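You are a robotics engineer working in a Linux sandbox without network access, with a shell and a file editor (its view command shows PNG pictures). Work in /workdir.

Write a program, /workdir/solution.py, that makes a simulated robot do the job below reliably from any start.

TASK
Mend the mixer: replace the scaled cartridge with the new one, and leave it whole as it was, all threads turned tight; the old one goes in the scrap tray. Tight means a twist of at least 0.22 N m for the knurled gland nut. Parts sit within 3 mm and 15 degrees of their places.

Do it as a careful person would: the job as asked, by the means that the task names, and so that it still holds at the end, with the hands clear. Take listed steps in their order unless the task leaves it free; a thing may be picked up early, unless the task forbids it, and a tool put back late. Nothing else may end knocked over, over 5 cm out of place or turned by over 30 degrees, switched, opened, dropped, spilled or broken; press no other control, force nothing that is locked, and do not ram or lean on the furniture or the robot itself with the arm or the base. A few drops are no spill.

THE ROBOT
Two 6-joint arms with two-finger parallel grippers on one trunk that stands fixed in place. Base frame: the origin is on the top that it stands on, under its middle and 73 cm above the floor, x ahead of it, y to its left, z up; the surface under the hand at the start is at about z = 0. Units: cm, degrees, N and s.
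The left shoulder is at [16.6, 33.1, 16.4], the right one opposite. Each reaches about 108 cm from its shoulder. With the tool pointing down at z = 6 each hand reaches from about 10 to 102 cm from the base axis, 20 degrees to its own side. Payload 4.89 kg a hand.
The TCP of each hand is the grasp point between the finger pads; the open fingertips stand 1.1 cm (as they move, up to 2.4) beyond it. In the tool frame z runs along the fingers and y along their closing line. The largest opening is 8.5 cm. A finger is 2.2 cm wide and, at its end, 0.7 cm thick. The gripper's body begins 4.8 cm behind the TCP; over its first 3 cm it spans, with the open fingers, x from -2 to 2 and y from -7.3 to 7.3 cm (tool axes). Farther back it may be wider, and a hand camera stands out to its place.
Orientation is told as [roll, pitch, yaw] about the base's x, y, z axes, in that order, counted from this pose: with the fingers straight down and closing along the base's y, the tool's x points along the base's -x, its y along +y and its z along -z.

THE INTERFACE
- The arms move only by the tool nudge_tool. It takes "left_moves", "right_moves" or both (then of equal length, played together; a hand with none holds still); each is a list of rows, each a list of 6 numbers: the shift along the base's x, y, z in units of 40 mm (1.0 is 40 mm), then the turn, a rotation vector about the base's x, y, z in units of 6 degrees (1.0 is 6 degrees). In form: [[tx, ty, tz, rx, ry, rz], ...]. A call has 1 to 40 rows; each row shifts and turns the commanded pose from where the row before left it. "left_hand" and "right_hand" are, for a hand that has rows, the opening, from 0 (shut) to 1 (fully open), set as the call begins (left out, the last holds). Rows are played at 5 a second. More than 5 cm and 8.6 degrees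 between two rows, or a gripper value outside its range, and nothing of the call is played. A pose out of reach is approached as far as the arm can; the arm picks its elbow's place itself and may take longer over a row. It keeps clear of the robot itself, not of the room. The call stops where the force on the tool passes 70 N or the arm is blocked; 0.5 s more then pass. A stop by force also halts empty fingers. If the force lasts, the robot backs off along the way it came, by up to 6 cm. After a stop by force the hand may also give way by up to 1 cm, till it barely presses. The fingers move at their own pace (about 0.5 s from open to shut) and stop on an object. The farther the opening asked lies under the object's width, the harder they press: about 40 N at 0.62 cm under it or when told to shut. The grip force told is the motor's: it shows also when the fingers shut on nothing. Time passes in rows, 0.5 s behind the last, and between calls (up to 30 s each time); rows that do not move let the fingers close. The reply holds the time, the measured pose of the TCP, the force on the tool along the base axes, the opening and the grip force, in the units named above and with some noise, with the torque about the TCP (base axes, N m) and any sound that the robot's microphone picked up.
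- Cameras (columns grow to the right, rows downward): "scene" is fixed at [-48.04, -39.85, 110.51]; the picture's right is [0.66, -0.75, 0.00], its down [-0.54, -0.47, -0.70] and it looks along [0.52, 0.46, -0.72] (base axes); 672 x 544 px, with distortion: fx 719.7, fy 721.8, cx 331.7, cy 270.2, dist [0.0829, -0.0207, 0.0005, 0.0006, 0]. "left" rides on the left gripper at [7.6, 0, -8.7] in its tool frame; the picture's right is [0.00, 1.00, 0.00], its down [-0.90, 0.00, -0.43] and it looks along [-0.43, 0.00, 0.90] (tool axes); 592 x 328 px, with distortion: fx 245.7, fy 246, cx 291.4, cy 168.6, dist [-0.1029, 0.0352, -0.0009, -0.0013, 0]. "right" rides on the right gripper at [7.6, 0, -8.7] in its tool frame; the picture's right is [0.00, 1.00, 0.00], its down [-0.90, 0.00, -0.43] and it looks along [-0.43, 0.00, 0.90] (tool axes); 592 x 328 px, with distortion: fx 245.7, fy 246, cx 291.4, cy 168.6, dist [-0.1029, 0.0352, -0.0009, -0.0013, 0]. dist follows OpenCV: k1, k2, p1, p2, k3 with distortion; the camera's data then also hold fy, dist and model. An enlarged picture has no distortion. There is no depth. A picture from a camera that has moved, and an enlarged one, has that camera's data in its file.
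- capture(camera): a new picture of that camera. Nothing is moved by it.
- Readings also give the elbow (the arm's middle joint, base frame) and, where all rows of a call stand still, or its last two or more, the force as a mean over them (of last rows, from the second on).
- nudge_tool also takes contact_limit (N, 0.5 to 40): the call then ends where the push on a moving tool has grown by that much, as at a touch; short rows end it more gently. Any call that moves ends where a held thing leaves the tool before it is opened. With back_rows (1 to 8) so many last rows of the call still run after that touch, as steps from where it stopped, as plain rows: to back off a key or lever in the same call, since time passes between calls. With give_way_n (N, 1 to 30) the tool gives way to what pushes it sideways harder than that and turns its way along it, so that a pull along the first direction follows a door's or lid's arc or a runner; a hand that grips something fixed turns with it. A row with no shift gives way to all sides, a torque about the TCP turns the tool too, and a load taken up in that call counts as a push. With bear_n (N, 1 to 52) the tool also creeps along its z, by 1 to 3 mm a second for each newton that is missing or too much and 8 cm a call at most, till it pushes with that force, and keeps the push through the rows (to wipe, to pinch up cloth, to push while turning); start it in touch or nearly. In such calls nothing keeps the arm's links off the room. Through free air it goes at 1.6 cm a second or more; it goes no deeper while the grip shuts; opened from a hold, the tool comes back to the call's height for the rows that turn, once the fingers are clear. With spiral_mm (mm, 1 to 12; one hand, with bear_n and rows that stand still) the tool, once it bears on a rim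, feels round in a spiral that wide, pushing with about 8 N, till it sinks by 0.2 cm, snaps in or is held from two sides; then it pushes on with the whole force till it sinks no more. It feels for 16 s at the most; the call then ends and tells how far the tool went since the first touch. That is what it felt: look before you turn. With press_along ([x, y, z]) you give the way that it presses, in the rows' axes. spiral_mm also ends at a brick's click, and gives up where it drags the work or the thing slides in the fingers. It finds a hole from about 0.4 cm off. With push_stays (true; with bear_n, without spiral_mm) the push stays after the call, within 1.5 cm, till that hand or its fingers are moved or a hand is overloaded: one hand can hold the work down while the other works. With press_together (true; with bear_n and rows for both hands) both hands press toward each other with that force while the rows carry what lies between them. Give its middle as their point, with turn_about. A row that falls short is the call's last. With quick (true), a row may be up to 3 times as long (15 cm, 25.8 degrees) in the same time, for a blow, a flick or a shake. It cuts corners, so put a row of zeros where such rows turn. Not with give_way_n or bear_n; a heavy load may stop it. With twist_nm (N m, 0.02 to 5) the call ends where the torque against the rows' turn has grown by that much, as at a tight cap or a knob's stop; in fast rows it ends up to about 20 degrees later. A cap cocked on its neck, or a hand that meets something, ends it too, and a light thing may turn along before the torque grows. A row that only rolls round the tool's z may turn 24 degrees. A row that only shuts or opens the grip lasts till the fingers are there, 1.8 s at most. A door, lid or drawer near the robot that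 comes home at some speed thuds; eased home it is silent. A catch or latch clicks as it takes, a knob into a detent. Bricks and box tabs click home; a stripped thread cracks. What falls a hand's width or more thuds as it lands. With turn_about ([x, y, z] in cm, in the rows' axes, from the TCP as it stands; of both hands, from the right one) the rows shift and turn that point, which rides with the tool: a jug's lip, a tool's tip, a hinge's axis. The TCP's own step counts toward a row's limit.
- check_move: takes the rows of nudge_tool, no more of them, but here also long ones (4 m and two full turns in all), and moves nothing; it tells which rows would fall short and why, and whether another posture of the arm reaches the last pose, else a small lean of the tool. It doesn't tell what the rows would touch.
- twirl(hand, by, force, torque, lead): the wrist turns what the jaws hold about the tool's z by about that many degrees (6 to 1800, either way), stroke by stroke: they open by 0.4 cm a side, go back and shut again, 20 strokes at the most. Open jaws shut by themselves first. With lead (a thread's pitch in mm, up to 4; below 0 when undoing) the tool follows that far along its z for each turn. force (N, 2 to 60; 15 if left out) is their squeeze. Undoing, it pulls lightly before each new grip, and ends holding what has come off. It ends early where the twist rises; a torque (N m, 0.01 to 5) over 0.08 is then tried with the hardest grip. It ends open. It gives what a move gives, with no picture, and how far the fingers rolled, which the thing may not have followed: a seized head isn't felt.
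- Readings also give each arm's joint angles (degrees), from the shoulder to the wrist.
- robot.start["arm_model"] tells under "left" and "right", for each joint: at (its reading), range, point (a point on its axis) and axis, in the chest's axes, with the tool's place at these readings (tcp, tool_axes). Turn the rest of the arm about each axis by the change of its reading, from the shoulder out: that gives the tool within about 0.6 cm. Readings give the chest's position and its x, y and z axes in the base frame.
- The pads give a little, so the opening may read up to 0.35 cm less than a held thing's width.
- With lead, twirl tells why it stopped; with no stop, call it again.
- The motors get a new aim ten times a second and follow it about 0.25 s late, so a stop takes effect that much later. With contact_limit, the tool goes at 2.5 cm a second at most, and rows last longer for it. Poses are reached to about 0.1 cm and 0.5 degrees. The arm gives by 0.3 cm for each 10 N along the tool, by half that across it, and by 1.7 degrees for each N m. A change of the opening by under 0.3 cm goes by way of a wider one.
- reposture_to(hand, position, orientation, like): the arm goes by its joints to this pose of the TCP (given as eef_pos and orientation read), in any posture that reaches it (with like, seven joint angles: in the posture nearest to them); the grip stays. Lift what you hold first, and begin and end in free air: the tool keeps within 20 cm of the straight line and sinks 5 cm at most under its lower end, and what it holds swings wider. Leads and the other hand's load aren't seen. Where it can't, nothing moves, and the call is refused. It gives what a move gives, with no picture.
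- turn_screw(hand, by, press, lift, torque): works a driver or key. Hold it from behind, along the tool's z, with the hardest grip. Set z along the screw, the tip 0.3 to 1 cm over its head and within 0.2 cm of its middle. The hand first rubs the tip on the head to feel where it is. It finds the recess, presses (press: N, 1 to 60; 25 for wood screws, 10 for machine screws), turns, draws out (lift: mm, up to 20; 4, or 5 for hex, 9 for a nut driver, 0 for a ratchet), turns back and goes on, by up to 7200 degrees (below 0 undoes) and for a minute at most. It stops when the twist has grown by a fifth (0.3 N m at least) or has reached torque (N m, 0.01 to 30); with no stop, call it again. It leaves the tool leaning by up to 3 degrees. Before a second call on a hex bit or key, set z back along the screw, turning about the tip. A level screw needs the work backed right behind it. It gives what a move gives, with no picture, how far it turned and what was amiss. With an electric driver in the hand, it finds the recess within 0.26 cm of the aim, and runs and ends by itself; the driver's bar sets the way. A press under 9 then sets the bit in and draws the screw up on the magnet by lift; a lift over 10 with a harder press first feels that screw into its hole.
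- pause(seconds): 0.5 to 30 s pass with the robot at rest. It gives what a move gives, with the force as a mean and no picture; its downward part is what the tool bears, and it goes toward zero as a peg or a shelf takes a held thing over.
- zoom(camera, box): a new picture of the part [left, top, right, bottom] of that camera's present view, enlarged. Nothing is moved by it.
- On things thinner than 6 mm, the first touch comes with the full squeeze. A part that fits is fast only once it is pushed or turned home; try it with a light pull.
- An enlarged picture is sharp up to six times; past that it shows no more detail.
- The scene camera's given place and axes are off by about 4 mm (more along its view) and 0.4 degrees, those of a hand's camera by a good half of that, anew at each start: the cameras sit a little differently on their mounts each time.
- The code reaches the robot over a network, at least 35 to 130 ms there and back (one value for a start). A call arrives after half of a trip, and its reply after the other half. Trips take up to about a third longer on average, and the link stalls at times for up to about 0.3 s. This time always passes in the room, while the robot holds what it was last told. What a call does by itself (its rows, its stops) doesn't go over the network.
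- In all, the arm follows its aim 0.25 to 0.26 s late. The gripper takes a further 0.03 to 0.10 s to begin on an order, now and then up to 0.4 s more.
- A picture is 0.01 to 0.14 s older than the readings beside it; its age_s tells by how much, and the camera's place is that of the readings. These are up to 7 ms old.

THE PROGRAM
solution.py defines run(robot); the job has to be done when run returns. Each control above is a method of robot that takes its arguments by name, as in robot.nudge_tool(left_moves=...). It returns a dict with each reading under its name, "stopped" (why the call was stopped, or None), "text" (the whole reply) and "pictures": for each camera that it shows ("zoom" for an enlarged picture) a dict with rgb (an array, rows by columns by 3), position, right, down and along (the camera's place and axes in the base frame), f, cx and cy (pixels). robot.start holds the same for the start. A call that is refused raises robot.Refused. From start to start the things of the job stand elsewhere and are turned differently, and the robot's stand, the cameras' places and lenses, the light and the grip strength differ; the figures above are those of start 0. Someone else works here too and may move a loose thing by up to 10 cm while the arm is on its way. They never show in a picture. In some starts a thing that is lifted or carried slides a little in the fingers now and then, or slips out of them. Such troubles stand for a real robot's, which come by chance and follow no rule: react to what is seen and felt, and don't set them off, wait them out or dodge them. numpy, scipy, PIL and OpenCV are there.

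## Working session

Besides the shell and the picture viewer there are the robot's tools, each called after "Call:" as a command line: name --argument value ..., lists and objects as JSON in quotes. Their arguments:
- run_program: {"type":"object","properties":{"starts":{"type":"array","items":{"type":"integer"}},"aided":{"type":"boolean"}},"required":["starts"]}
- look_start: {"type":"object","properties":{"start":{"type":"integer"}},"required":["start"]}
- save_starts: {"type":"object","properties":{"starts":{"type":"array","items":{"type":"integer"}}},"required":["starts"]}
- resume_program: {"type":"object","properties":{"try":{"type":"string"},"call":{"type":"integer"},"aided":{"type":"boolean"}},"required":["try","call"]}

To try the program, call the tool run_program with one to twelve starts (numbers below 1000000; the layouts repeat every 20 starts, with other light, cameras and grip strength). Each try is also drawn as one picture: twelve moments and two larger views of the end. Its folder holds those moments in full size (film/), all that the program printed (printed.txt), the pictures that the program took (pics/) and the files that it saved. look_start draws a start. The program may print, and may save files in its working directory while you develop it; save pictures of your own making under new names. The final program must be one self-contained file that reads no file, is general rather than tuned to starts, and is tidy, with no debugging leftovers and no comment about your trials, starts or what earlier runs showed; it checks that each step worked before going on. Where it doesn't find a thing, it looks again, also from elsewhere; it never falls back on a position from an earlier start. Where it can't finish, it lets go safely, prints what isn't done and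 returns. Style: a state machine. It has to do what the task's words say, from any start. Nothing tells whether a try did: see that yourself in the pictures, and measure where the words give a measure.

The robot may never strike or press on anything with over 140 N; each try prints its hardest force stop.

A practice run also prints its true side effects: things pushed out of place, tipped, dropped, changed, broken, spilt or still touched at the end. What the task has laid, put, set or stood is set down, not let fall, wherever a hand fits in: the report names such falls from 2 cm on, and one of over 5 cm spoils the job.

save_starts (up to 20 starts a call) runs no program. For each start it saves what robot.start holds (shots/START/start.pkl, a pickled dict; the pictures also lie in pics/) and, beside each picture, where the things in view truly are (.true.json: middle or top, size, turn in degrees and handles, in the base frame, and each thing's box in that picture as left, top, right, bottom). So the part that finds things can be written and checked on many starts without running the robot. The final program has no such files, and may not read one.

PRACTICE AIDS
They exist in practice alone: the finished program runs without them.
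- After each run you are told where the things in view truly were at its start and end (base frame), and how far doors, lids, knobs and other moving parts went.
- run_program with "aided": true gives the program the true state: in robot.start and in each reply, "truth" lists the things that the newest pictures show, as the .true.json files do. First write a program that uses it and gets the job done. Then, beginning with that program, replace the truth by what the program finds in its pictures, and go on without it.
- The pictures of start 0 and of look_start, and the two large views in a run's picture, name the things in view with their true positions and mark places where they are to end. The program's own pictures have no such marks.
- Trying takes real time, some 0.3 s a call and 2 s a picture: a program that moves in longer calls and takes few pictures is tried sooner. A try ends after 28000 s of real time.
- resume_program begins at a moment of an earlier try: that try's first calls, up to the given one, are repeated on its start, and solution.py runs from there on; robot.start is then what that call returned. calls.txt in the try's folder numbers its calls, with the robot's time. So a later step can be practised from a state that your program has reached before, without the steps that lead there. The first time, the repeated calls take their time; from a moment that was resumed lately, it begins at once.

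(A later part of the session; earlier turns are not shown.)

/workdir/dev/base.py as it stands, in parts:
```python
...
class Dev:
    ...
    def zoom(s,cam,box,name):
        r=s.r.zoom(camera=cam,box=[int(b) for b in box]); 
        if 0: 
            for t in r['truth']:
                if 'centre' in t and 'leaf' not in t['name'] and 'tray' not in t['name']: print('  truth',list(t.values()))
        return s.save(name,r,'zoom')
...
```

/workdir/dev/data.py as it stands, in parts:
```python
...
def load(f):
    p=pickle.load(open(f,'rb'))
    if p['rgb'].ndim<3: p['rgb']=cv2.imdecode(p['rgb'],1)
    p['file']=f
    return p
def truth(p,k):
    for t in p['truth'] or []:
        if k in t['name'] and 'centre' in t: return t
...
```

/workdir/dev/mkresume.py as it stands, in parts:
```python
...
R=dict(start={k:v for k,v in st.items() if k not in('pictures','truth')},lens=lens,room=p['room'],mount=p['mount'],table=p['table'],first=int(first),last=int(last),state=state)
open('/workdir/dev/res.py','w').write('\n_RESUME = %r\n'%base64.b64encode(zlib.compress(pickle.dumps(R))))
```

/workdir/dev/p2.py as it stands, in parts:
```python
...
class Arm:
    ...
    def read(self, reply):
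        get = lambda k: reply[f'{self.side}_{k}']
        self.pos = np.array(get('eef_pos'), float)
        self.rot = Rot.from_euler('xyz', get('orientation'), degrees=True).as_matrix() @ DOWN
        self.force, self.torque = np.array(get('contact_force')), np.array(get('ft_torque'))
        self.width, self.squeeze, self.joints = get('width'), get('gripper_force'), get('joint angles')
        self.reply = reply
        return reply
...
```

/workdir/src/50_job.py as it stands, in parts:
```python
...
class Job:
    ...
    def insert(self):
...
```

```bash
cd /workdir; for f in runs/02[5-9]_*/log.txt runs/03[0-8]_*/log.txt; do t=$(grep "twist [0-9-]" $f | awk '{printf "%s ",$3}'); g=$(grep -A2 "## TIGHTEN" $f | grep -o "gf=[0-9.]*" | head -1); [ -n "$t" ] && echo "${f:5:13} $g $t"; done; grep -l twirl runs/*/calls.txt | head
```

```text
025_start100/ gf=42.7 0.26 0.29 0.25 0.14 
025_start101/ gf=41.4 0.14 0.04 0.01 0.01 -0.14 0.20 0.35 0.47 
025_start102/ gf=30.4 -0.01 0.17 0.01 0.07 0.10 0.14 0.26 0.30 0.29 0.27 0.18 0.18 0.16 0.03 
025_start103/ gf=32.4 0.03 0.07 0.09 0.10 0.13 0.08 0.40 
025_start104/ gf=28.0 0.04 0.08 0.05 0.10 0.16 0.22 0.30 0.22 0.24 0.15 0.13 
025_start105/ gf=36.7 -0.08 0.02 0.07 0.01 0.06 -0.00 0.06 0.09 0.32 0.28 0.27 0.28 0.17 -0.03 
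025_start106/ gf=33.7 0.09 0.03 0.17 0.16 0.33 0.30 0.31 0.22 0.22 0.10 
025_start107/ gf=40.9 0.06 0.10 0.04 0.27 0.33 0.42 
025_start108/ gf=30.6 0.15 0.26 0.18 0.21 0.19 0.04 0.11 0.03 0.05 0.22 0.27 0.34 0.18 0.19 0.07 
025_start109/ gf=37.7 0.11 0.03 0.16 0.06 0.07 0.08 0.12 0.17 0.00 0.05 -0.02 -0.07 0.37 
025_start110/ gf=44.3 0.20 0.12 0.21 0.20 0.36 
025_start111/ gf=25.3 -0.01 -0.02 0.05 0.09 0.10 0.09 0.09 0.06 -0.02 -0.02 0.03 0.19 0.23 0.20 0.17 0.24 0.06 -0.05 -0.04 0.17 0.24 0.27 0.21 0.18 0.08 
027_start112/ gf=36.5 0.21 0.14 0.06 -0.07 0.10 0.14 0.27 0.30 0.33 0.15 
027_start113/ gf=31.8 0.02 -0.02 -0.01 0.07 0.02 -0.04 0.01 0.03 0.08 0.03 0.23 0.22 0.15 0.22 0.17 0.14 0.18 0.20 0.16 0.31 0.29 0.30 0.13 
027_start114/ gf=30.8 0.09 -0.02 -0.12 0.08 0.07 0.16 0.33 0.40 
027_start115/ gf=27.0 0.11 0.16 0.03 -0.00 -0.02 0.12 0.40 
027_start116/ gf=33.5 0.03 -0.04 0.06 -0.14 0.04 0.17 0.21 0.20 0.37 
027_start117/ gf=25.3 0.18 0.21 0.24 0.14 0.16 0.17 0.12 0.09 0.05 -0.03 0.11 0.25 0.27 0.19 0.15 0.06 
027_start118/ gf=41.4 0.03 0.00 0.06 0.00 -0.03 0.29 0.16 0.11 
027_start119/ gf=33.0 0.05 0.02 0.02 0.06 0.08 0.08 0.12 0.18 0.35 0.28 0.21 0.16 
027_start120/ gf=35.5 -0.03 -0.01 -0.01 0.02 0.12 0.14 0.23 0.22 0.35 0.28 0.21 0.15 
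027_start129/ gf=37.1 0.11 -0.00 0.06 0.08 0.19 0.21 0.10 0.19 0.08 -0.02 0.06 0.10 0.12 0.26 0.21 0.22 0.27 -0.03 
027_start130/ gf=41.7 0.10 0.07 0.16 0.12 0.11 0.16 0.10 -0.01 0.03 0.22 0.21 0.23 0.30 0.32 0.23 0.15 
027_start131/ gf=32.4 0.06 0.06 0.15 0.09 0.09 0.03 0.02 0.12 0.12 0.22 0.25 0.20 0.24 0.15 0.11 0.01 0.03 0.13 0.28 0.36 
028_start60/l gf=41.9 0.27 0.28 0.22 0.25 0.20 0.00 
028_start61/l gf=32.2 0.03 -0.04 0.07 -0.04 -0.02 0.04 0.07 0.14 0.13 0.39 
028_start62/l gf=37.9 0.00 0.02 -0.10 0.02 -0.09 0.04 0.05 0.09 0.11 0.21 0.33 0.29 0.19 0.15 
028_start63/l gf=38.8 -0.05 0.03 0.05 -0.06 0.25 0.24 0.34 0.40 
028_start64/l gf=28.1 -0.01 0.07 0.09 0.05 0.10 0.18 0.31 0.35 
028_start65/l gf=31.8 0.02 0.01 0.04 -0.03 0.02 -0.01 -0.01 0.03 0.03 0.02 0.03 0.03 0.03 0.03 0.02 0.01 0.24 0.36 
028_start66/l gf=33.7 0.13 0.07 0.14 0.17 0.22 0.15 0.09 0.11 0.01 -0.01 0.00 0.20 0.24 0.33 0.25 0.19 
028_start69/l gf=25.5 0.22 0.14 0.20 0.21 0.12 0.12 0.07 0.01 0.10 0.09 0.12 0.18 0.25 0.16 0.21 0.16 -0.02 -0.03 0.23 0.16 0.22 0.18 0.09 0.16 0.03 0.03 -0.00 0.10 0.19 0.27 0.17 0.14 
028_start70/l gf=40.3 -0.10 -0.11 0.18 0.33 0.33 0.26 0.36 
028_start73/l gf=29.0 0.11 0.14 0.19 0.11 0.15 0.13 0.05 0.07 0.01 0.19 0.19 0.18 0.23 0.18 0.10 0.15 0.13 0.20 0.20 0.24 0.19 0.13 0.11 0.09 0.05 0.00 0.05 0.24 0.18 0.17 0.13 0.19 -0.02 -0.02 0.21 0.27 0.26 0.17 0.15 0.13 
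028_start76/l gf=27.0 0.05 0.07 0.05 0.15 0.17 0.12 0.25 0.30 0.26 0.16 0.26 0.05 
028_start78/l gf=43.7 0.22 0.34 0.53 
029_start202/ gf=26.8 0.18 0.03 0.08 0.09 -0.06 0.00 0.24 0.21 0.28 0.24 0.30 0.18 0.10 
029_start203/ gf=27.3 0.10 0.15 0.03 0.29 0.15 0.32 0.20 0.14 
029_start204/ gf=43.1 0.06 0.01 0.04 0.05 0.21 0.16 0.32 0.36 
029_start205/ gf=32.5 -0.04 -0.06 0.27 0.30 0.24 0.26 0.17 -0.04 
029_start206/ gf=37.2 0.04 0.11 0.21 0.26 0.28 0.29 0.28 0.34 0.16 
029_start207/ gf=28.2 0.01 0.01 0.09 0.12 0.09 0.18 0.19 0.20 0.34 0.21 0.14 
029_start208/ gf=32.4 0.29 0.30 0.24 0.21 0.11 
029_start210/ gf=31.8 0.01 0.05 -0.07 0.10 0.16 0.23 0.27 0.30 0.30 0.21 0.20 0.06 
029_start213/ gf=30.0 0.06 0.09 0.11 0.12 0.19 0.14 0.09 0.11 0.07 0.07 0.07 0.28 0.18 0.24 0.14 
029_start217/ gf=35.4 0.21 0.18 0.17 0.24 0.19 0.19 0.10 0.07 0.02 0.05 0.03 0.19 0.22 0.24 0.22 0.24 -0.04 -0.06 0.04 0.10 0.34 0.31 0.18 0.15 
029_start61/l gf=31.3 0.08 0.07 0.16 0.14 0.12 0.12 0.07 0.05 0.02 0.08 0.18 0.23 0.27 0.26 0.17 0.11 
029_start69/l gf=25.3 0.10 0.12 0.19 0.07 0.03 0.04 0.08 0.04 0.12 0.13 0.17 0.14 0.20 0.12 0.13 0.06 0.21 0.18 0.25 0.20 0.14 0.17 0.05 0.09 -0.04 0.04 0.13 0.23 0.17 0.19 0.09 0.15 -0.02 0.03 0.27 0.25 0.23 0.12 
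030_start220/ gf=43.8 0.15 0.14 0.15 0.19 0.20 0.11 -0.05 -0.07 0.06 0.36 
030_start221/ gf=40.2 0.18 0.13 0.07 0.13 0.12 0.00 0.19 0.04 0.06 0.28 0.41 
030_start222/ gf=25.6 0.03 0.01 -0.00 -0.04 0.04 0.15 0.20 0.24 0.24 0.26 0.22 0.10 0.15 0.10 0.03 -0.03 0.24 0.10 0.20 0.14 0.10 0.08 -0.02 -0.01 0.23 0.27 0.27 0.21 0.13 
030_start224/ gf=31.0 0.02 -0.01 0.07 0.06 0.06 0.25 0.25 0.33 0.23 0.22 0.05 
030_start226/ gf=27.9 0.05 0.11 0.07 0.12 0.12 0.20 0.18 0.16 0.20 0.10 0.13 0.07 -0.02 0.16 0.25 0.26 0.15 0.10 0.03 0.04 0.09 0.09 0.14 0.14 0.18 0.21 0.16 0.17 0.13 -0.05 -0.15 0.25 0.21 0.19 0.09 0.02 0.01 0.05 0.12 0.20 0.18 0.23 0.12 0.13 0.09 0.06 -0.06 0.15 0.17 0.11 0.04 0.06 0.03 0.04 0.08 0.21 0.29 0.20 0.17 0.20 0.10 
030_start231/ gf=34.3 0.00 -0.06 0.08 0.05 0.09 0.20 0.13 0.08 0.24 0.15 0.28 0.24 0.13 
030_start232/ gf=31.8 0.19 0.19 0.06 0.13 0.01 -0.01 0.05 0.21 0.20 0.22 0.20 0.17 0.07 0.05 0.00 -0.09 0.24 0.25 0.19 0.10 0.11 -0.01 0.01 0.03 0.21 0.23 0.20 0.15 0.15 0.11 0.08 0.10 0.22 0.29 0.24 0.14 
030_start234/ gf=26.6 0.10 0.10 0.11 0.28 0.17 0.16 0.23 0.17 0.11 
030_start239/ gf=27.6 0.15 0.05 0.07 0.15 0.20 0.17 0.22 0.19 0.17 0.13 0.06 0.10 -0.07 0.04 0.23 0.27 
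036_start240/ gf=36.0 0.05 0.06 0.07 0.02 0.14 0.10 0.13 0.01 0.04 0.16 0.26 0.20 0.29 0.36 
036_start241/ gf=30.6 0.15 0.13 0.21 0.17 0.21 0.16 0.15 0.08 0.04 -0.07 -0.07 0.16 0.30 0.25 0.26 0.23 
036_start242/ gf=30.7 0.09 -0.03 0.08 0.05 -0.00 0.14 0.20 0.33 0.34 0.29 0.25 0.22 0.19 0.11 
036_start243/ gf=29.4 0.14 0.09 -0.04 0.34 0.22 0.29 0.18 0.13 
036_start245/ gf=39.3 0.03 0.15 0.04 -0.06 -0.01 0.13 0.10 0.23 0.12 0.27 0.26 0.24 0.20 0.15 0.15 0.00 
036_start246/ gf=29.2 -0.07 -0.11 0.04 0.16 0.29 0.25 0.25 0.10 
036_start247/ gf=36.9 -0.00 -0.02 0.01 -0.01 0.10 0.21 0.14 0.30 0.20 0.37 
036_start249/ gf=28.8 0.31 0.22 0.28 0.20 0.14 
036_start250/ gf=41.8 0.06 0.22 0.29 0.32 0.39 
036_start251/ gf=42.5 0.04 -0.01 0.06 0.06 0.09 0.07 0.16 0.02 0.10 0.33 0.31 0.26 0.22 0.20 0.10 
038_start244/ gf=29.4 0.07 -0.01 -0.01 0.05 0.14 0.25 0.27 0.23 0.11 
runs/005_start1/calls.txt
runs/006_start1/calls.txt
runs/007_start1/calls.txt
runs/008_start1/calls.txt
runs/009_start1/calls.txt
runs/010_start1/calls.txt
runs/011_start1/calls.txt
runs/012_start1/calls.txt
runs/013_start1/calls.txt
runs/015_start2/calls.txt
```

```bash
cd /workdir; ls runs/039_start305 runs/039_start305/film; head -5 runs/039_start305/calls.txt; ls runs/039_start305/pics | head; ls dev; cat dev/tw.py
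```

```text
runs/039_start305:
calls.txt
film
film.png
pics
printed.txt
solution.py

runs/039_start305/film:
00_0s.png
01_31s.png
02_61s.png
03_85s.png
04_112s.png
05_144s.png
06_194s.png
07_242s.png
08_304s.png
09_378s.png
10_491s.png
11_590s.png
1 1.2 s nudge_tool
2 2.2 s nudge_tool
3 5.5 s nudge_tool
4 6.9 s nudge_tool
5 8.3 s nudge_tool
000_left.json
000_left.png
000_right.json
000_right.png
000_scene.json
000_scene.png
013_right.json
013_right.png
017_right.json
017_right.png
ba.py
base.py
build.sh
cal1.pkl
cam.py
data.py
drop.py
e1.py
e10.py
e11.py
e12.py
e2.py
e3.py
e4.py
e5.py
e6.py
e7.py
e8.py
e9.py
ed.py
fits.pkl
geo1.py
geo2.py
harness.py
lib.py
mc.py
mkresume.py
mont.py
mounts.pkl
odd.py
p1.py
p2.py
probe.py
res.py
sh.py
slides.py
t3.py
t4.py
t5.py
t6.py
t7.py
t8.py
t9.py
t_cal.py
t_cls.py
t_col.py
t_find.py
t_halo.py
t_halo2.py
t_hand.py
t_mix.py
t_on.py
t_sur.py
tints.pkl
tune.py
tw.py
import sys,re,glob
for f in sorted(glob.glob('/workdir/runs/'+sys.argv[1]+'/log.txt')):
    s=open(f).read()
    if '## TIGHTEN' not in s: continue
    s=s[s.index('## TIGHTEN'):]; s=s[:s.index('## RELEASE')] if '## RELEASE' in s else s
    gf=[float(x) for x in re.findall(r'gf=([\d.]+)',s)]
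    steps=[]
    for blk in s.split('##    twist')[:-1]:
        L=[l for l in blk.split('\n') if ' T=' in l][-6:]
        steps.append([float(re.search(r' T=(\S+)',l).group(1)) for l in L])
    if len(sys.argv)>2:
        print(f.split('/')[-2],'gf',max(gf))
        for st in steps: print('   ',' '.join('%5.2f'%x for x in st))
    else: print(f.split('/')[-2],'gf',max(gf),'n',len(steps),'maxmean %.2f'%max(sum(x)/6 for x in steps),'firsts',' '.join('%.2f'%x[0] for x in steps))
```

```bash
cd /workdir/dev; cat > /tmp/t.py <<'EOF'
import sys; sys.path.insert(0,'/workdir/dev')
from data import *
import re
for d in sorted(glob.glob('/workdir/runs/02[89]_*')+glob.glob('/workdir/runs/03[0-8]_*')):
    a=sorted(glob.glob(d+'/*approach_nut-tab.pkl')); b=sorted(glob.glob(d+'/*check_nut-mix.pkl'))
    if not b: continue
    s=open(d+'/log.txt').read()
    tw=[float(x) for x in re.findall(r'twist (-?[\d.]+)\n',s)]
    gf=re.findall(r'gf=([\d.]+)',s[s.index('## TIGHTEN'):]) if '## TIGHTEN' in s else [0]
    t0=truth(load(a[0]),'nut') if a else None; t1=truth(load(b[-1]),'nut')
    print(d[-14:],'gf',gf[0],'max %.2f'%max(tw,default=0),t0 and (t0['centre'][2],t0['yaw']),t1 and (t1['centre'][2],t1['yaw']))
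print(t1)
EOF
python3 /tmp/t.py; python3 tw.py 029_start69 v; python3 tw.py 028_start78 v;  python3 tw.py 036_start250 v
```

```text
ns/028_start60 gf 41.9 max 0.28 (6.9, -90.0) (6.9, 106.0)
ns/028_start61 gf 32.2 max 0.39 (6.9, -90.0) (6.9, -123.0)
ns/028_start62 gf 37.9 max 0.33 (6.9, -90.0) (6.9, -126.0)
ns/028_start63 gf 38.8 max 0.40 (6.9, -90.0) (6.9, -121.0)
ns/028_start64 gf 28.1 max 0.35 (6.9, -90.0) (6.9, -120.0)
ns/028_start65 gf 31.8 max 0.36 (6.9, -90.0) (6.9, -113.0)
ns/028_start66 gf 33.7 max 0.33 (6.9, -90.0) (6.9, 142.0)
ns/028_start69 gf 25.5 max 0.27 (6.9, -90.0) (6.9, -117.0)
ns/028_start70 gf 40.3 max 0.36 (6.9, -90.0) (6.9, -130.0)
ns/028_start73 gf 29.0 max 0.27 (6.9, -90.0) (6.9, -116.0)
ns/028_start76 gf 27.0 max 0.30 (6.9, -90.0) (6.9, -121.0)
ns/028_start78 gf 43.7 max 0.53 (6.9, -90.0) (6.9, -126.0)
s/029_start202 gf 26.8 max 0.30 (6.9, -90.0) (6.9, 100.0)
s/029_start203 gf 27.3 max 0.32 (6.9, -90.0) (6.9, -119.0)
s/029_start204 gf 43.1 max 0.36 (6.9, -90.0) (6.9, -121.0)
s/029_start205 gf 32.5 max 0.30 (6.9, -90.0) (6.9, -118.0)
s/029_start206 gf 37.2 max 0.34 (6.9, -90.0) (6.9, -132.0)
s/029_start207 gf 28.2 max 0.34 (6.9, -90.0) (6.9, -121.0)
s/029_start208 gf 32.4 max 0.30 (6.9, -90.0) (6.9, -123.0)
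s/029_start210 gf 31.8 max 0.30 (6.9, -90.0) (6.9, 19.0)
s/029_start213 gf 30.0 max 0.28 (6.9, -90.0) (6.9, -116.0)
s/029_start217 gf 35.4 max 0.34 (6.9, -90.0) (6.9, -119.0)
ns/029_start61 gf 31.3 max 0.27 (6.9, -90.0) (6.9, 164.0)
ns/029_start69 gf 25.3 max 0.27 (6.9, -90.0) (6.9, -115.0)
s/030_start220 gf 43.8 max 0.36 (6.9, -90.0) (6.9, -7.0)
s/030_start221 gf 40.2 max 0.41 (6.9, -90.0) (6.9, -125.0)
s/030_start222 gf 25.6 max 0.27 (6.9, -90.0) (6.9, -58.0)
s/030_start224 gf 31.0 max 0.33 (6.9, -90.0) (6.9, -122.0)
s/030_start226 gf 27.9 max 0.29 (6.9, -90.0) (6.9, -92.0)
s/030_start231 gf 34.3 max 0.28 (6.9, -90.0) (6.9, -112.0)
s/030_start232 gf 31.8 max 0.29 (6.9, -90.0) (6.9, 164.0)
s/030_start234 gf 26.6 max 0.28 (6.9, -90.0) (6.9, 17.0)
s/030_start239 gf 27.6 max 0.27 (6.9, -90.0) (6.9, -161.0)
s/036_start240 gf 36.0 max 0.36 (6.9, -90.0) (6.9, 7.0)
s/036_start241 gf 30.6 max 0.30 (6.9, -90.0) (6.9, -88.0)
s/036_start242 gf 30.7 max 0.34 (6.9, -90.0) (6.9, 32.0)
s/036_start243 gf 29.4 max 0.34 (6.9, -90.0) (6.9, -161.0)
s/036_start245 gf 39.3 max 0.27 (6.9, -90.0) (6.9, -113.0)
s/036_start246 gf 29.2 max 0.29 (6.9, -90.0) (6.9, -106.0)
s/036_start247 gf 36.9 max 0.37 (6.9, -90.0) (6.9, -123.0)
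s/036_start249 gf 28.8 max 0.31 (6.9, -90.0) (6.9, -110.0)
s/036_start250 gf 41.8 max 0.39 (6.9, -90.0) (6.9, -127.0)
s/036_start251 gf 42.5 max 0.33 (6.9, -90.0) (6.9, -113.0)
s/038_start244 gf 29.4 max 0.27 None (6.9, -119.0)
{'name': 'knurled gland nut', 'centre': [29.0, 10.0, 6.9], 'size': [4.0, 4.0, 3.0], 'yaw': -119.0, 'tilt': 0, 'foot_top_z': [5.4, 8.4]}
029_start69 gf 26.5
     0.25  0.19 -0.10  0.04  0.17  0.06
     0.25  0.28  0.19 -0.02  0.05  0.00
     0.34  0.08  0.13  0.23  0.16  0.17
     0.29  0.02  0.00 -0.10  0.12  0.11
     0.14 -0.06  0.15 -0.06 -0.10  0.11
     0.26  0.16  0.02 -0.22  0.11 -0.09
     0.28  0.16 -0.13  0.09  0.17 -0.08
     0.29 -0.08 -0.01 -0.10  0.08  0.07
     0.47  0.01 -0.10  0.04  0.24  0.04
     0.48  0.15  0.00 -0.03  0.26 -0.08
     0.45  0.18  0.09  0.13 -0.05  0.20
     0.39  0.12  0.12  0.12 -0.10  0.21
     0.38  0.24  0.10  0.14  0.18  0.19
     0.35  0.20 -0.06  0.05  0.07  0.13
     0.31  0.18  0.03  0.16  0.14 -0.05
     0.17  0.10  0.11 -0.01 -0.07  0.06
     0.48  0.11 -0.15  0.16  0.34  0.32
     0.55  0.14  0.41 -0.10 -0.07  0.13
     0.49  0.23  0.38  0.02  0.34  0.04
     0.44  0.20  0.32  0.01  0.26  0.00
     0.35  0.19  0.06  0.20  0.00  0.04
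     0.39  0.20  0.17  0.11  0.08  0.08
     0.14  0.19  0.05  0.02 -0.13  0.02
     0.28  0.20  0.10  0.08  0.01 -0.15
     0.29  0.10 -0.17 -0.09 -0.15 -0.23
     0.23  0.01  0.11 -0.02 -0.16  0.09
     0.40 -0.10  0.24  0.22 -0.12  0.16
     0.44  0.24  0.28  0.14  0.04  0.21
     0.37  0.25  0.14 -0.03  0.14  0.15
     0.41  0.12  0.25  0.24  0.17 -0.04
     0.31  0.23  0.08  0.01 -0.05 -0.05
     0.33  0.16  0.05  0.02  0.18  0.16
     0.22  0.02 -0.03 -0.15 -0.12 -0.06
     0.21  0.05  0.07 -0.32 -0.04  0.19
     0.47  0.10  0.25  0.37  0.21  0.21
     0.46  0.20  0.31  0.06  0.34  0.15
     0.46  0.20  0.22  0.20 -0.01  0.30
     0.36  0.14  0.11  0.15 -0.02 -0.02
028_start78 gf 44.4
     0.73  0.35  0.21  0.06 -0.12  0.07
     0.72  0.47  0.42  0.30  0.08  0.07
     0.83  0.39  0.43  0.56  0.48  0.46
036_start250 gf 42.2
     0.07  0.24 -0.11 -0.10  0.32 -0.06
     0.33  0.31 -0.06  0.18  0.39  0.17
     0.38  0.23  0.19  0.34  0.26  0.34
     0.57  0.13  0.28  0.46  0.31  0.15
     0.53  0.22  0.49  0.45  0.20  0.46
```

```bash
cd /workdir; for r in 005_start1 008_start1 013_start1 015_start2; do echo == $r; cat runs/$r/printed.txt | grep -i -n "twirl\|twist\|tight" | cut -c1-330 | head -14; done
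```

```text
== 005_start1
76:>> twirl {'hand': 'right', 'by': -180, 'force': 30, 'lead': -1.5}
== 008_start1
== 013_start1
4:>> twirl {'hand': 'right', 'by': 720, 'force': 20, 'lead': 1.5, 'torque': 0.3}
5:    t: 537.4 | p: [24.01, 10.01, 8.68] | o: [-0.2, 0.0, 24.6] | F: [-0.9, 0.2, 0.0] | mean force: [-0.15, -0.06, 0.05] | T: [0.0, 0.01, -0.02] | width: 6.02 | gf: 0.0 | fingers rolled: 269.0 | strokes: 4 | stopped: the twist at the wrist rose to the torque asked for
7:>> twirl {'hand': 'right', 'by': 60, 'force': 60, 'lead': 1.5, 'torque': 0.4}
8:    t: 549.9 | p: [24.01, 10.01, 8.71] | o: [0.0, 0.0, 24.3] | F: [-0.5, -0.2, -0.7] | mean force: [0.18, -0.18, 0.05] | T: [-0.02, 0.01, -0.03] | width: 6.13 | gf: 0.0 | fingers rolled: 1.0 | strokes: 2 | stopped: the twist at the wrist rose to the torque asked for
10:>> twirl {'hand': 'right', 'by': 60, 'force': 60, 'lead': 1.5, 'torque': 0.7}
11:    t: 564.0 | p: [24.01, 10.01, 8.73] | o: [0.0, -0.1, 3.3] | F: [-1.2, -0.6, 0.1] | mean force: [0.11, 0.23, 0.09] | T: [0.0, 0.03, 0.02] | width: 6.09 | gf: 0.0 | fingers rolled: 20.0 | strokes: 2 | stopped: the twist at the wrist rose to the torque asked for
== 015_start2
```

```bash
cd /workdir/dev; cat > /tmp/t.py <<'EOF'
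import sys; sys.path.insert(0,'/workdir/dev')
from data import *
import re
for d in sorted(glob.glob('/workdir/runs/02[89]_*')+glob.glob('/workdir/runs/03[0-8]_*')):
    b=sorted(glob.glob(d+'/*check_nut-mix.pkl')); i=sorted(glob.glob(d+'/*insert_nut-mix.pkl')); l=sorted(glob.glob(d+'/*lift_nut-tab.pkl'))
    if not b: continue
    s=open(d+'/log.txt').read()
    tw=[float(x) for x in re.findall(r'twist (-?[\d.]+)\n',s)]
    y=lambda fs,k:(lambda t:t and (t['yaw'],t['centre'][2]))(truth(load(fs[k]),'nut')) if fs else None
    print(d[-12:],'max %.2f'%max(tw,default=0),'off',y(l,0),'ins',y(i,-1),'end',y(b,-1),'drop' if 'DROP nut' in s else '')
EOF
python3 /tmp/t.py; sed -n '/## INSERT nut-mix/,/## RELEASE/p' ../runs/036_start250/log.txt | cut -c1-190 | grep -v pause;  sed -n '/## UNSCREW/,/## LIFT/p' ../runs/036_start250/log.txt | cut -c1-190 | head -12
```

```text
/028_start60 max 0.28 off (109.0, 14.4) ins (-111.0, 7.4) end (106.0, 6.9) 
/028_start61 max 0.39 off (109.0, 14.6) ins (-108.0, 7.4) end (-123.0, 6.9) 
/028_start62 max 0.33 off (109.0, 14.6) ins (-109.0, 7.4) end (-126.0, 6.9) 
/028_start63 max 0.40 off (110.0, 14.7) ins (-103.0, 7.4) end (-121.0, 6.9) 
/028_start64 max 0.35 off (109.0, 14.7) ins (-104.0, 7.4) end (-120.0, 6.9) 
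/028_start65 max 0.36 off (109.0, 14.7) ins (-96.0, 7.4) end (-113.0, 6.9) 
/028_start66 max 0.33 off (101.0, 14.5) ins (-135.0, 7.6) end (142.0, 6.9) 
/028_start69 max 0.27 off (109.0, 14.6) ins (-100.0, 7.4) end (-117.0, 6.9) 
/028_start70 max 0.36 off (109.0, 14.7) ins (-111.0, 7.4) end (-130.0, 6.9) 
/028_start73 max 0.27 off (109.0, 14.6) ins (-98.0, 7.4) end (-116.0, 6.9) 
/028_start76 max 0.30 off (109.0, 14.6) ins (-105.0, 7.4) end (-121.0, 6.9) 
/028_start78 max 0.53 off (110.0, 14.6) ins (-106.0, 7.4) end (-126.0, 6.9) 
029_start202 max 0.30 off (109.0, 14.7) ins (-105.0, 7.5) end (100.0, 6.9) 
029_start203 max 0.32 off (109.0, 14.8) ins (-103.0, 7.4) end (-119.0, 6.9) 
029_start204 max 0.36 off (109.0, 14.4) ins (-103.0, 7.4) end (-121.0, 6.9) 
029_start205 max 0.30 off (108.0, 14.5) ins (-97.0, 7.4) end (-118.0, 6.9) 
029_start206 max 0.34 off (109.0, 14.7) ins (-113.0, 7.4) end (-132.0, 6.9) 
029_start207 max 0.34 off (109.0, 14.5) ins (-105.0, 7.4) end (-121.0, 6.9) 
029_start208 max 0.30 off (109.0, 14.7) ins (-108.0, 7.4) end (-123.0, 6.9) 
029_start210 max 0.30 off (110.0, 14.7) ins (36.0, 7.4) end (19.0, 6.9) 
029_start213 max 0.28 off (109.0, 14.6) ins (-100.0, 7.4) end (-116.0, 6.9) 
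029_start217 max 0.34 off (109.0, 14.6) ins (-100.0, 7.4) end (-119.0, 6.9) 
/029_start61 max 0.27 off (109.0, 14.6) ins (-108.0, 7.6) end (164.0, 6.9) 
/029_start69 max 0.27 off (112.0, 14.7) ins (-96.0, 7.4) end (-115.0, 6.9) 
030_start220 max 0.36 off (110.0, 14.6) ins (8.0, 7.4) end (-7.0, 6.9) drop
030_start221 max 0.41 off (110.0, 14.7) ins (-107.0, 7.4) end (-125.0, 6.9) 
030_start222 max 0.27 off (110.0, 14.6) ins (-40.0, 7.4) end (-58.0, 6.9) drop
030_start224 max 0.33 off (107.0, 14.5) ins (-105.0, 7.4) end (-122.0, 6.9) 
030_start226 max 0.29 off (109.0, 14.7) ins (32.0, 7.6) end (-92.0, 6.9) drop
030_start231 max 0.28 off (109.0, 14.6) ins (-95.0, 7.4) end (-112.0, 6.9) 
030_start232 max 0.29 off (109.0, 14.4) ins (-99.0, 7.4) end (164.0, 6.9) 
030_start234 max 0.28 off (106.0, 14.5) ins (34.0, 7.4) end (17.0, 6.9) drop
030_start239 max 0.27 off (70.0, 14.7) ins (-144.0, 7.4) end (-161.0, 6.9) 
036_start240 max 0.36 off (110.0, 14.6) ins (25.0, 7.4) end (7.0, 6.9) drop
036_start241 max 0.30 off (110.0, 14.7) ins (-71.0, 7.4) end (-88.0, 6.9) drop
036_start242 max 0.34 off (108.0, 14.7) ins (51.0, 7.4) end (32.0, 6.9) drop
036_start243 max 0.34 off (69.0, 14.7) ins (-142.0, 7.4) end (-161.0, 6.9) drop
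036_start245 max 0.27 off (109.0, 14.6) ins (-95.0, 7.4) end (-113.0, 6.9) 
036_start246 max 0.29 off (100.0, 14.6) ins (-89.0, 7.4) end (-106.0, 6.9) drop
036_start247 max 0.37 off (109.0, 14.6) ins (-106.0, 7.4) end (-123.0, 6.9) 
036_start249 max 0.31 off (109.0, 14.5) ins (-91.0, 7.4) end (-110.0, 6.9) 
036_start250 max 0.39 off (109.0, 14.6) ins (-110.0, 7.4) end (-127.0, 6.9) 
036_start251 max 0.33 off (108.0, 14.7) ins (-97.0, 7.4) end (-113.0, 6.9) 
038_start244 max 0.27 off None ins (-104.0, 7.4) end (-119.0, 6.9) 
## INSERT nut-mix 1 t 356.2
260 nudge {moves: 7} t=358.7 p=[43.08, -10.96, 31.94] o=[0.2, 0.0, 0.2] F=[0.4, 1.3, -1.4] T=0.01 w=4.08 gf=42.0 
261 nudge {moves: 9} t=361.3 p=[24.05, 15.03, 32.01] o=[0.1, 0.1, -59.6] F=[0.5, -0.1, -2.1] T=0.0 w=4.08 gf=41.7 
262 nudge {moves: 7} t=363.3 p=[24.01, 14.95, 15.91] o=[0.1, 0.0, -59.5] F=[0.4, -0.3, -1.3] T=-0.01 w=4.08 gf=41.1 
263 zoom insert_nut-mix
##    find_in_hand nut 0.74 foot [23.97 15.   12.9 ] tilt 0 yaw -0 | err [-0.02  0.   -0.  ] tilt 0 dyaw -0 (0.2s)
264 nudge {moves: 4} t=365.0 p=[24.01, 14.94, 15.04] o=[0.1, 0.0, -59.5] F=[-0.3, -0.2, -1.3] T=0.0 w=4.08 gf=41.7 
265 zoom insert_nut-mix
##    find_in_hand nut 0.75 foot [23.97 14.99 12.04] tilt 0 yaw -0 | err [-0.02 -0.01  0.03] tilt 0 dyaw -0 (0.2s)
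266 nudge {moves: 4} t=366.7 p=[24.1, 14.95, 13.97] o=[0.1, 0.0, -59.5] F=[-0.5, -0.5, -2.1] T=-0.04 w=4.08 gf=42.0 
267 nudge {moves: 40, contact_limit: 5} t=374.4 p=[24.01, 14.98, 8.92] o=[0.1, 0.1, -59.5] F=[0.5, 0.0, 0.5] T=0.02 w=4.08 gf=41.3 stopped in row 35 (right hand): CONTACT
268 zoom insert_nut-mix
##    find_in_hand nut 0.66 foot [23.97 15.04  5.89] tilt 0 yaw -0 | err [-0.03  0.04 -0.02] tilt 0 dyaw -0 (0.2s)
## SCREW nut-mix 1 t 374.4
269 nudge {moves: 3, twist_nm: 0.11} t=375.9 p=[24.0, 14.98, 8.9] o=[0.1, 0.1, -100.3] F=[-2.0, 2.7, -2.1] T=0.01 w=4.08 gf=42.0 
270 nudge {moves: 1, hand: 0.71} t=376.9 p=[24.07, 14.94, 8.92] o=[0.1, 0.1, -100.3] F=[0.4, -0.3, 0.3] T=0.0 w=6.12 gf=0.0 
271 nudge {moves: 17} t=380.9 p=[24.05, 14.95, 8.96] o=[0.0, 0.3, -140.3] F=[-0.8, 0.5, 0.2] T=0.0 w=6.12 gf=0.0 
272 nudge {moves: 1} t=381.7 p=[24.04, 14.94, 8.7] o=[-0.1, 0.3, -140.6] F=[-0.4, 0.8, 0.0] T=0.02 w=6.12 gf=0.1 
273 nudge {moves: 1, hand: 0.0} t=383.2 p=[24.03, 15.02, 8.74] o=[-0.1, 0.1, -140.6] F=[1.2, 2.6, -0.2] T=0.01 w=4.09 gf=41.5 
274 nudge {moves: 17, twist_nm: 0.11} t=387.2 p=[24.01, 15.04, 8.59] o=[-0.2, 0.1, -100.9] F=[-1.7, 2.6, 0.2] T=0.04 w=4.09 gf=41.5 
275 nudge {moves: 1, hand: 0.71} t=388.2 p=[24.12, 14.97, 8.72] o=[-0.2, 0.1, -100.4] F=[0.9, -0.4, -0.7] T=-0.01 w=6.1 gf=0.1 
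276 nudge {moves: 17} t=392.2 p=[24.03, 14.93, 8.68] o=[0.2, -0.1, -140.5] F=[-0.5, -0.2, -0.8] T=-0.01 w=6.1 gf=0.0 
277 nudge {moves: 1} t=393.0 p=[23.95, 15.01, 8.67] o=[0.2, -0.1, -140.8] F=[-0.2, -0.4, -0.4] T=0.01 w=6.1 gf=0.0 
278 nudge {moves: 1, hand: 0.0} t=394.2 p=[23.98, 15.0, 8.69] o=[0.0, -0.2, -140.8] F=[-0.3, -0.6, -0.1] T=-0.02 w=4.09 gf=41.5 
279 nudge {moves: 17, twist_nm: 0.11} t=399.0 p=[23.99, 14.98, 8.57] o=[0.0, 0.1, -100.4] F=[-1.3, 0.3, -0.6] T=0.05 w=4.09 gf=41.8 
280 nudge {moves: 1, hand: 0.71} t=400.8 p=[23.98, 14.96, 8.67] o=[0.0, 0.0, -100.4] F=[-0.1, -0.2, -0.5] T=0.01 w=6.09 gf=0.0 
281 nudge {moves: 17} t=404.8 p=[24.0, 14.97, 8.67] o=[0.0, -0.1, -140.2] F=[-0.3, 0.0, -0.5] T=-0.01 w=6.13 gf=0.0 
282 nudge {moves: 1} t=405.6 p=[24.0, 14.97, 8.67] o=[-0.1, -0.1, -140.4] F=[-0.5, 0.3, 0.2] T=0.0 w=6.1 gf=0.1 
283 nudge {moves: 1, hand: 0.0} t=407.1 p=[23.99, 14.99, 8.71] o=[-0.1, -0.1, -140.4] F=[-2.1, 2.0, 3.6] T=0.03 w=4.05 gf=41.6 
284 nudge {moves: 17, twist_nm: 0.11} t=411.1 p=[23.99, 15.0, 8.56] o=[0.0, -0.1, -100.8] F=[-3.1, 3.4, 0.2] T=0.04 w=4.05 gf=42.1 
285 nudge {moves: 1, hand: 0.71} t=412.9 p=[23.99, 15.0, 8.55] o=[0.0, -0.1, -100.6] F=[-0.9, 0.7, -0.4] T=0.03 w=6.07 gf=0.1 
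286 nudge {moves: 17} t=416.9 p=[24.03, 14.98, 8.64] o=[-0.1, -0.1, -140.4] F=[0.5, 0.1, -0.6] T=-0.06 w=6.07 gf=0.0 
287 nudge {moves: 1} t=417.7 p=[24.03, 14.98, 8.64] o=[-0.1, -0.1, -140.7] F=[0.7, -0.5, -0.1] T=-0.04 w=6.07 gf=0.0 
288 nudge {moves: 1, hand: 0.0} t=419.2 p=[23.99, 15.02, 8.68] o=[-0.1, -0.1, -140.7] F=[-1.4, -0.1, 2.1] T=0.0 w=4.03 gf=41.6 
289 nudge {moves: 17, twist_nm: 0.11} t=421.1 p=[23.99, 15.0, 8.65] o=[-0.1, 0.0, 132.4] F=[-0.6, -0.7, 3.8] T=-0.11 w=4.03 gf=41.0 stopped in row 6 (right hand): the torque grew by the amou
290 nudge {moves: 1, hand: 0.71} t=422.9 p=[23.99, 15.0, 8.64] o=[-0.1, 0.0, 132.5] F=[-0.9, 0.0, 0.0] T=-0.02 w=6.09 gf=0.2 
291 nudge {moves: 4} t=424.3 p=[23.99, 15.0, 8.65] o=[-0.2, -0.1, 59.8] F=[-0.1, 0.6, -0.8] T=-0.03 w=6.09 gf=0.1 
292 nudge {moves: 1} t=425.1 p=[24.0, 14.99, 8.81] o=[-0.2, -0.1, 60.1] F=[-0.2, 0.4, 0.1] T=-0.01 w=6.09 gf=0.0 
293 nudge {moves: 1, hand: 0.0} t=426.6 p=[24.0, 15.0, 8.84] o=[-0.2, -0.1, 60.2] F=[-0.2, 0.1, -0.6] T=0.04 w=4.08 gf=41.6 
## TIGHTEN nut-mix 1 t 426.6
294 nudge {moves: 1} t=427.4 p=[24.0, 15.0, 8.84] o=[-0.1, -0.1, 57.7] F=[0.5, -1.8, 0.2] T=0.07 w=4.08 gf=41.8 
##    twist 0.06
300 nudge {moves: 1} t=433.7 p=[23.99, 15.0, 8.82] o=[-0.2, -0.1, 55.3] F=[-0.9, -0.3, 0.6] T=0.33 w=4.08 gf=41.7 
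##    twist 0.22
306 nudge {moves: 1} t=440.0 p=[23.99, 15.0, 8.81] o=[-0.2, -0.1, 53.3] F=[0.8, 0.5, 0.4] T=0.38 w=4.08 gf=41.2 
##    twist 0.29
312 nudge {moves: 1} t=446.2 p=[23.99, 14.99, 8.79] o=[-0.2, -0.1, 51.1] F=[0.8, -1.4, 1.7] T=0.57 w=4.08 gf=41.7 
##    twist 0.32
318 nudge {moves: 1} t=452.5 p=[23.98, 14.99, 8.78] o=[-0.2, -0.1, 48.9] F=[0.5, -1.2, 0.4] T=0.53 w=4.08 gf=41.8 
##    twist 0.39
## RELEASE nut-mix 1 t 458.0
## UNSCREW nut-tab 1 t 140.3
109 nudge {moves: 1, hand: 0.71} t=141.4 p=[24.01, 15.0, 8.44] o=[-0.1, 0.2, 0.0] F=[0.3, -0.3, 0.0] T=0.04 w=6.07 gf=0.1 
110 nudge {moves: 6} t=143.2 p=[24.01, 15.0, 8.42] o=[0.1, -0.2, -100.3] F=[0.5, 0.0, -0.5] T=0.04 w=6.07 gf=0.1 
111 nudge {moves: 1} t=144.0 p=[23.99, 15.02, 8.66] o=[0.1, -0.2, -100.1] F=[-0.9, -0.1, 0.8] T=0.02 w=6.07 gf=0.2 
112 nudge {moves: 1, hand: 0.0} t=145.0 p=[23.98, 15.02, 8.69] o=[0.0, -0.2, -100.0] F=[-0.7, 0.5, 0.5] T=0.12 w=4.08 gf=42.5 
113 nudge {moves: 17, twist_nm: 1.2} t=149.0 p=[24.01, 15.01, 8.81] o=[0.0, -0.1, -140.3] F=[1.0, 0.7, 6.6] T=-0.01 w=4.08 gf=41.6 
114 nudge {moves: 7, contact_limit: 6} t=150.6 p=[24.01, 15.01, 8.81] o=[0.0, -0.1, -140.3] F=[-0.2, -0.3, -0.8] T=0.02 w=4.08 gf=42.1 stopped in row 5 (right hand): CONTACT
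115 nudge {moves: 1, hand: 0.71} t=151.6 p=[24.01, 15.01, 8.81] o=[0.0, -0.1, -140.3] F=[0.1, -0.5, -1.0] T=-0.01 w=6.1 gf=0.1 
116 nudge {moves: 17} t=155.6 p=[24.01, 15.03, 8.79] o=[0.0, -0.1, -100.7] F=[-0.1, -0.8, 0.1] T=0.0 w=6.1 gf=0.1 
117 nudge {moves: 1} t=156.4 p=[23.96, 14.96, 8.61] o=[0.1, -0.1, -100.5] F=[0.6, 0.5, -0.5] T=-0.01 w=6.1 gf=0.1 
118 nudge {moves: 1, hand: 0.0} t=157.9 p=[23.98, 14.97, 8.66] o=[0.0, -0.1, -100.5] F=[-1.7, -1.9, 2.8] T=0.05 w=4.09 gf=41.3 
119 nudge {moves: 17, twist_nm: 1.2} t=162.1 p=[23.98, 14.99, 8.77] o=[0.0, -0.1, -140.3] F=[-0.4, -2.0, 6.0] T=-0.05 w=4.09 gf=41.5 
```

```bash
cd /workdir; cp solution.py /tmp/final_039.py; grep -n -A7 "## UNSCREW" runs/029_start69/log.txt | cut -c1-170; grep -B8 -m1 "## TIGHTEN" runs/029_start69/log.txt | cut -c1-170; cat dev/e12.py | head -60
```

```text
119:## UNSCREW nut-tab 1 t 120.8
120-101 nudge {moves: 1, hand: 0.71} t=121.8 p=[28.94, 4.99, 8.44] o=[0.1, 0.1, -0.2] F=[0.1, -0.5, 0.5] T=-0.01 w=6.04 gf=0.0 head pan, tilt: [-13.0, 62.3]
121-102 nudge {moves: 6} t=123.7 p=[29.02, 5.03, 8.4] o=[0.0, 0.0, -111.4] F=[-0.1, -0.7, 0.7] T=0.04 w=6.04 gf=0.0 head pan, tilt: [-13.0, 62.3]
122-103 nudge {moves: 1} t=124.5 p=[29.03, 5.04, 8.63] o=[0.0, 0.0, -111.2] F=[-0.6, 0.8, -0.3] T=0.02 w=6.04 gf=0.0 head pan, tilt: [-13.0, 62.3]
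123-104 nudge {moves: 1, hand: 0.0} t=126.0 p=[29.01, 5.05, 8.63] o=[0.0, 0.0, -111.2] F=[-1.4, -0.7, 3.3] T=0.0 w=4.05 gf=25.9 head pan, tilt: [-13.0, 62.3]
124-105 nudge {moves: 17, twist_nm: 1.2} t=130.1 p=[29.05, 5.02, 8.76] o=[0.0, 0.2, -150.9] F=[0.2, -0.4, 4.3] T=-0.02 w=4.05 gf=25.3 head pan, tilt: [-13.0, 62.3]
125-106 nudge {moves: 7, contact_limit: 6} t=131.6 p=[29.05, 5.02, 8.76] o=[0.0, 0.2, -151.2] F=[-0.3, -0.1, -0.8] T=0.05 w=4.05 gf=25.6 head pan, tilt: [-13.0, 62.3] | s
126-107 nudge {moves: 1, hand: 0.71} t=132.6 p=[29.05, 5.02, 8.76] o=[0.0, 0.2, -151.2] F=[0.5, -0.4, 0.5] T=0.01 w=6.05 gf=0.1 head pan, tilt: [-13.0, 62.3]
355 nudge {moves: 17} t=481.4 p=[29.0, 4.95, 8.62] o=[-0.1, -0.3, -150.9] F=[0.2, -0.2, -0.5] T=0.0 w=6.1 gf=0.0 head pan, tilt: [-13.0, 62.3]
356 nudge {moves: 1} t=482.3 p=[29.0, 4.95, 8.61] o=[-0.1, -0.3, -150.9] F=[-0.1, 0.5, 0.3] T=0.01 w=6.1 gf=0.1 head pan, tilt: [-13.0, 62.3]
357 nudge {moves: 1, hand: 0.0} t=483.3 p=[28.99, 4.98, 8.66] o=[-0.1, -0.2, -150.9] F=[0.2, -0.8, 1.0] T=-0.05 w=4.03 gf=26.0 head pan, tilt: [-13.0, 62.3]
358 nudge {moves: 17, twist_nm: 0.11} t=484.4 p=[29.02, 5.0, 8.66] o=[-0.1, -0.3, -166.2] F=[0.2, -0.2, 0.0] T=-0.19 w=4.03 gf=25.8 head pan, tilt: [-13.0, 62.3] | stoppe
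359 nudge {moves: 1, hand: 0.71} t=485.4 p=[29.02, 5.0, 8.66] o=[-0.2, -0.3, -166.1] F=[-0.4, -0.4, 0.5] T=-0.01 w=6.08 gf=0.1 head pan, tilt: [-13.0, 62.3]
360 nudge {moves: 8} t=487.6 p=[29.02, 4.97, 8.66] o=[-0.3, -0.4, 48.8] F=[0.4, 0.2, -0.5] T=-0.03 w=6.08 gf=0.0 head pan, tilt: [-13.0, 62.3]
361 nudge {moves: 1} t=488.5 p=[29.01, 4.98, 8.65] o=[0.2, -0.1, 49.0] F=[0.4, 0.2, -0.5] T=0.0 w=6.08 gf=0.1 head pan, tilt: [-13.0, 62.3]
362 nudge {moves: 1, hand: 0.0} t=490.0 p=[29.01, 4.99, 8.66] o=[0.1, -0.1, 49.0] F=[0.8, 0.1, 0.0] T=-0.05 w=4.07 gf=25.3 head pan, tilt: [-13.0, 62.3]
## TIGHTEN nut-mix 1 t 490.0
def run(robot):
    D=Dev(robot); h='right'
    cmd=[D.pose(h)[0],0.]
    def mv(p,yaw=None,step=4.,tail=0,**k):
        yaw=cmd[1] if yaw is None else yaw
        d=np.array(p)-cmd[0]; n=int(max(1,np.ceil(np.linalg.norm(d)/step),np.ceil(abs(yaw-cmd[1])/8)))
        r=D.call('nudge_tool',quiet=True,right_moves=[list(d/n/4)+[0,0,(yaw-cmd[1])/n/6]]*n+[[0]*6]*tail,**k)
        cmd[0]=np.array(p,float);cmd[1]=yaw
        print(p,yaw,step,tail,'err',np.round(D.pose(h)[0]-p,2),r['right_orientation'],r['stopped'])
    mv([30,-4,38]); mv([30,-4,38]); mv([24,10,30]); mv([24,10,30],tail=3)
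    for i,y in enumerate([-80,0,80,160,220]):
        mv([24,10,17],y); D.cap(h,f'c{i}'); D.zoom_at(h,[24,10,7],7,f'cz{i}'); D.zoom_at(h,[24,10,11.1],1.5,f'cd{i}')
    mv([24,10,17],0)
    rng=np.random.default_rng(0)
    for k in range(4):
        mv([24+rng.normal()*6,-10,20]); mv([24,10,20]); mv([24,10,18],step=1); mv([24,10,17],step=.2); mv([24,10,16],step=.2); mv([24,10,15.9]); mv([24,10,14],step=.2,contact_limit=5);mv([24,10,14]);mv([24,10,20])
    mv([24,-18,20]);mv([24,-18,4])
    for w in [8.5,6.5,4.7,2.6,1.0,0]:
        D.go(h,[24,-18,3.2],hand=w/8.5,quiet=True);D.go(h,[24,-18,.5],step=.1,contact_limit=3); D.cap(h,f'w{w}')
        D.go(h,[24,-18,3.5],quiet=True)
```

```bash
cd /workdir; cat > dev/x1.py <<'EOF'
import numpy as np
def run(robot):
    def yaw():
        r=robot.zoom(camera='right',box=[240,130,350,250])
        return [(t['yaw'],t['centre'][2]) for t in r['truth'] if 'nut' in t['name']]
    def show(tag,r): print(tag,'o',r['right_orientation'][2],'T',r['right_ft_torque'][2],'w',r['right_width'],'gf',r['right_gripper_force'],'nut',yaw(),r['stopped'] or '',[l for l in r['text'].split('\n') if 'heard' in l or 'rolled' in l or 'strokes' in l])
    print(yaw())
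    for i in range(16):
        show('undo %d'%i,robot.nudge_tool(right_moves=[[0,0,0,0,0,1.5/6]]))
    for i in range(20):
        show('do %d'%i,robot.nudge_tool(right_moves=[[0,0,0,0,0,-2/6]]))
    for t in (.3,.45,.6):
        show('twirl %s'%t,robot.twirl(hand='right',by=60,force=60,torque=t))
    show('shut',robot.nudge_tool(right_moves=[[0]*6],right_hand=0))
    for i in range(16):
        show('undo %d'%i,robot.nudge_tool(right_moves=[[0,0,0,0,0,1.5/6]]))
EOF
cp dev/x1.py solution.py
```

```text
(no output)
```

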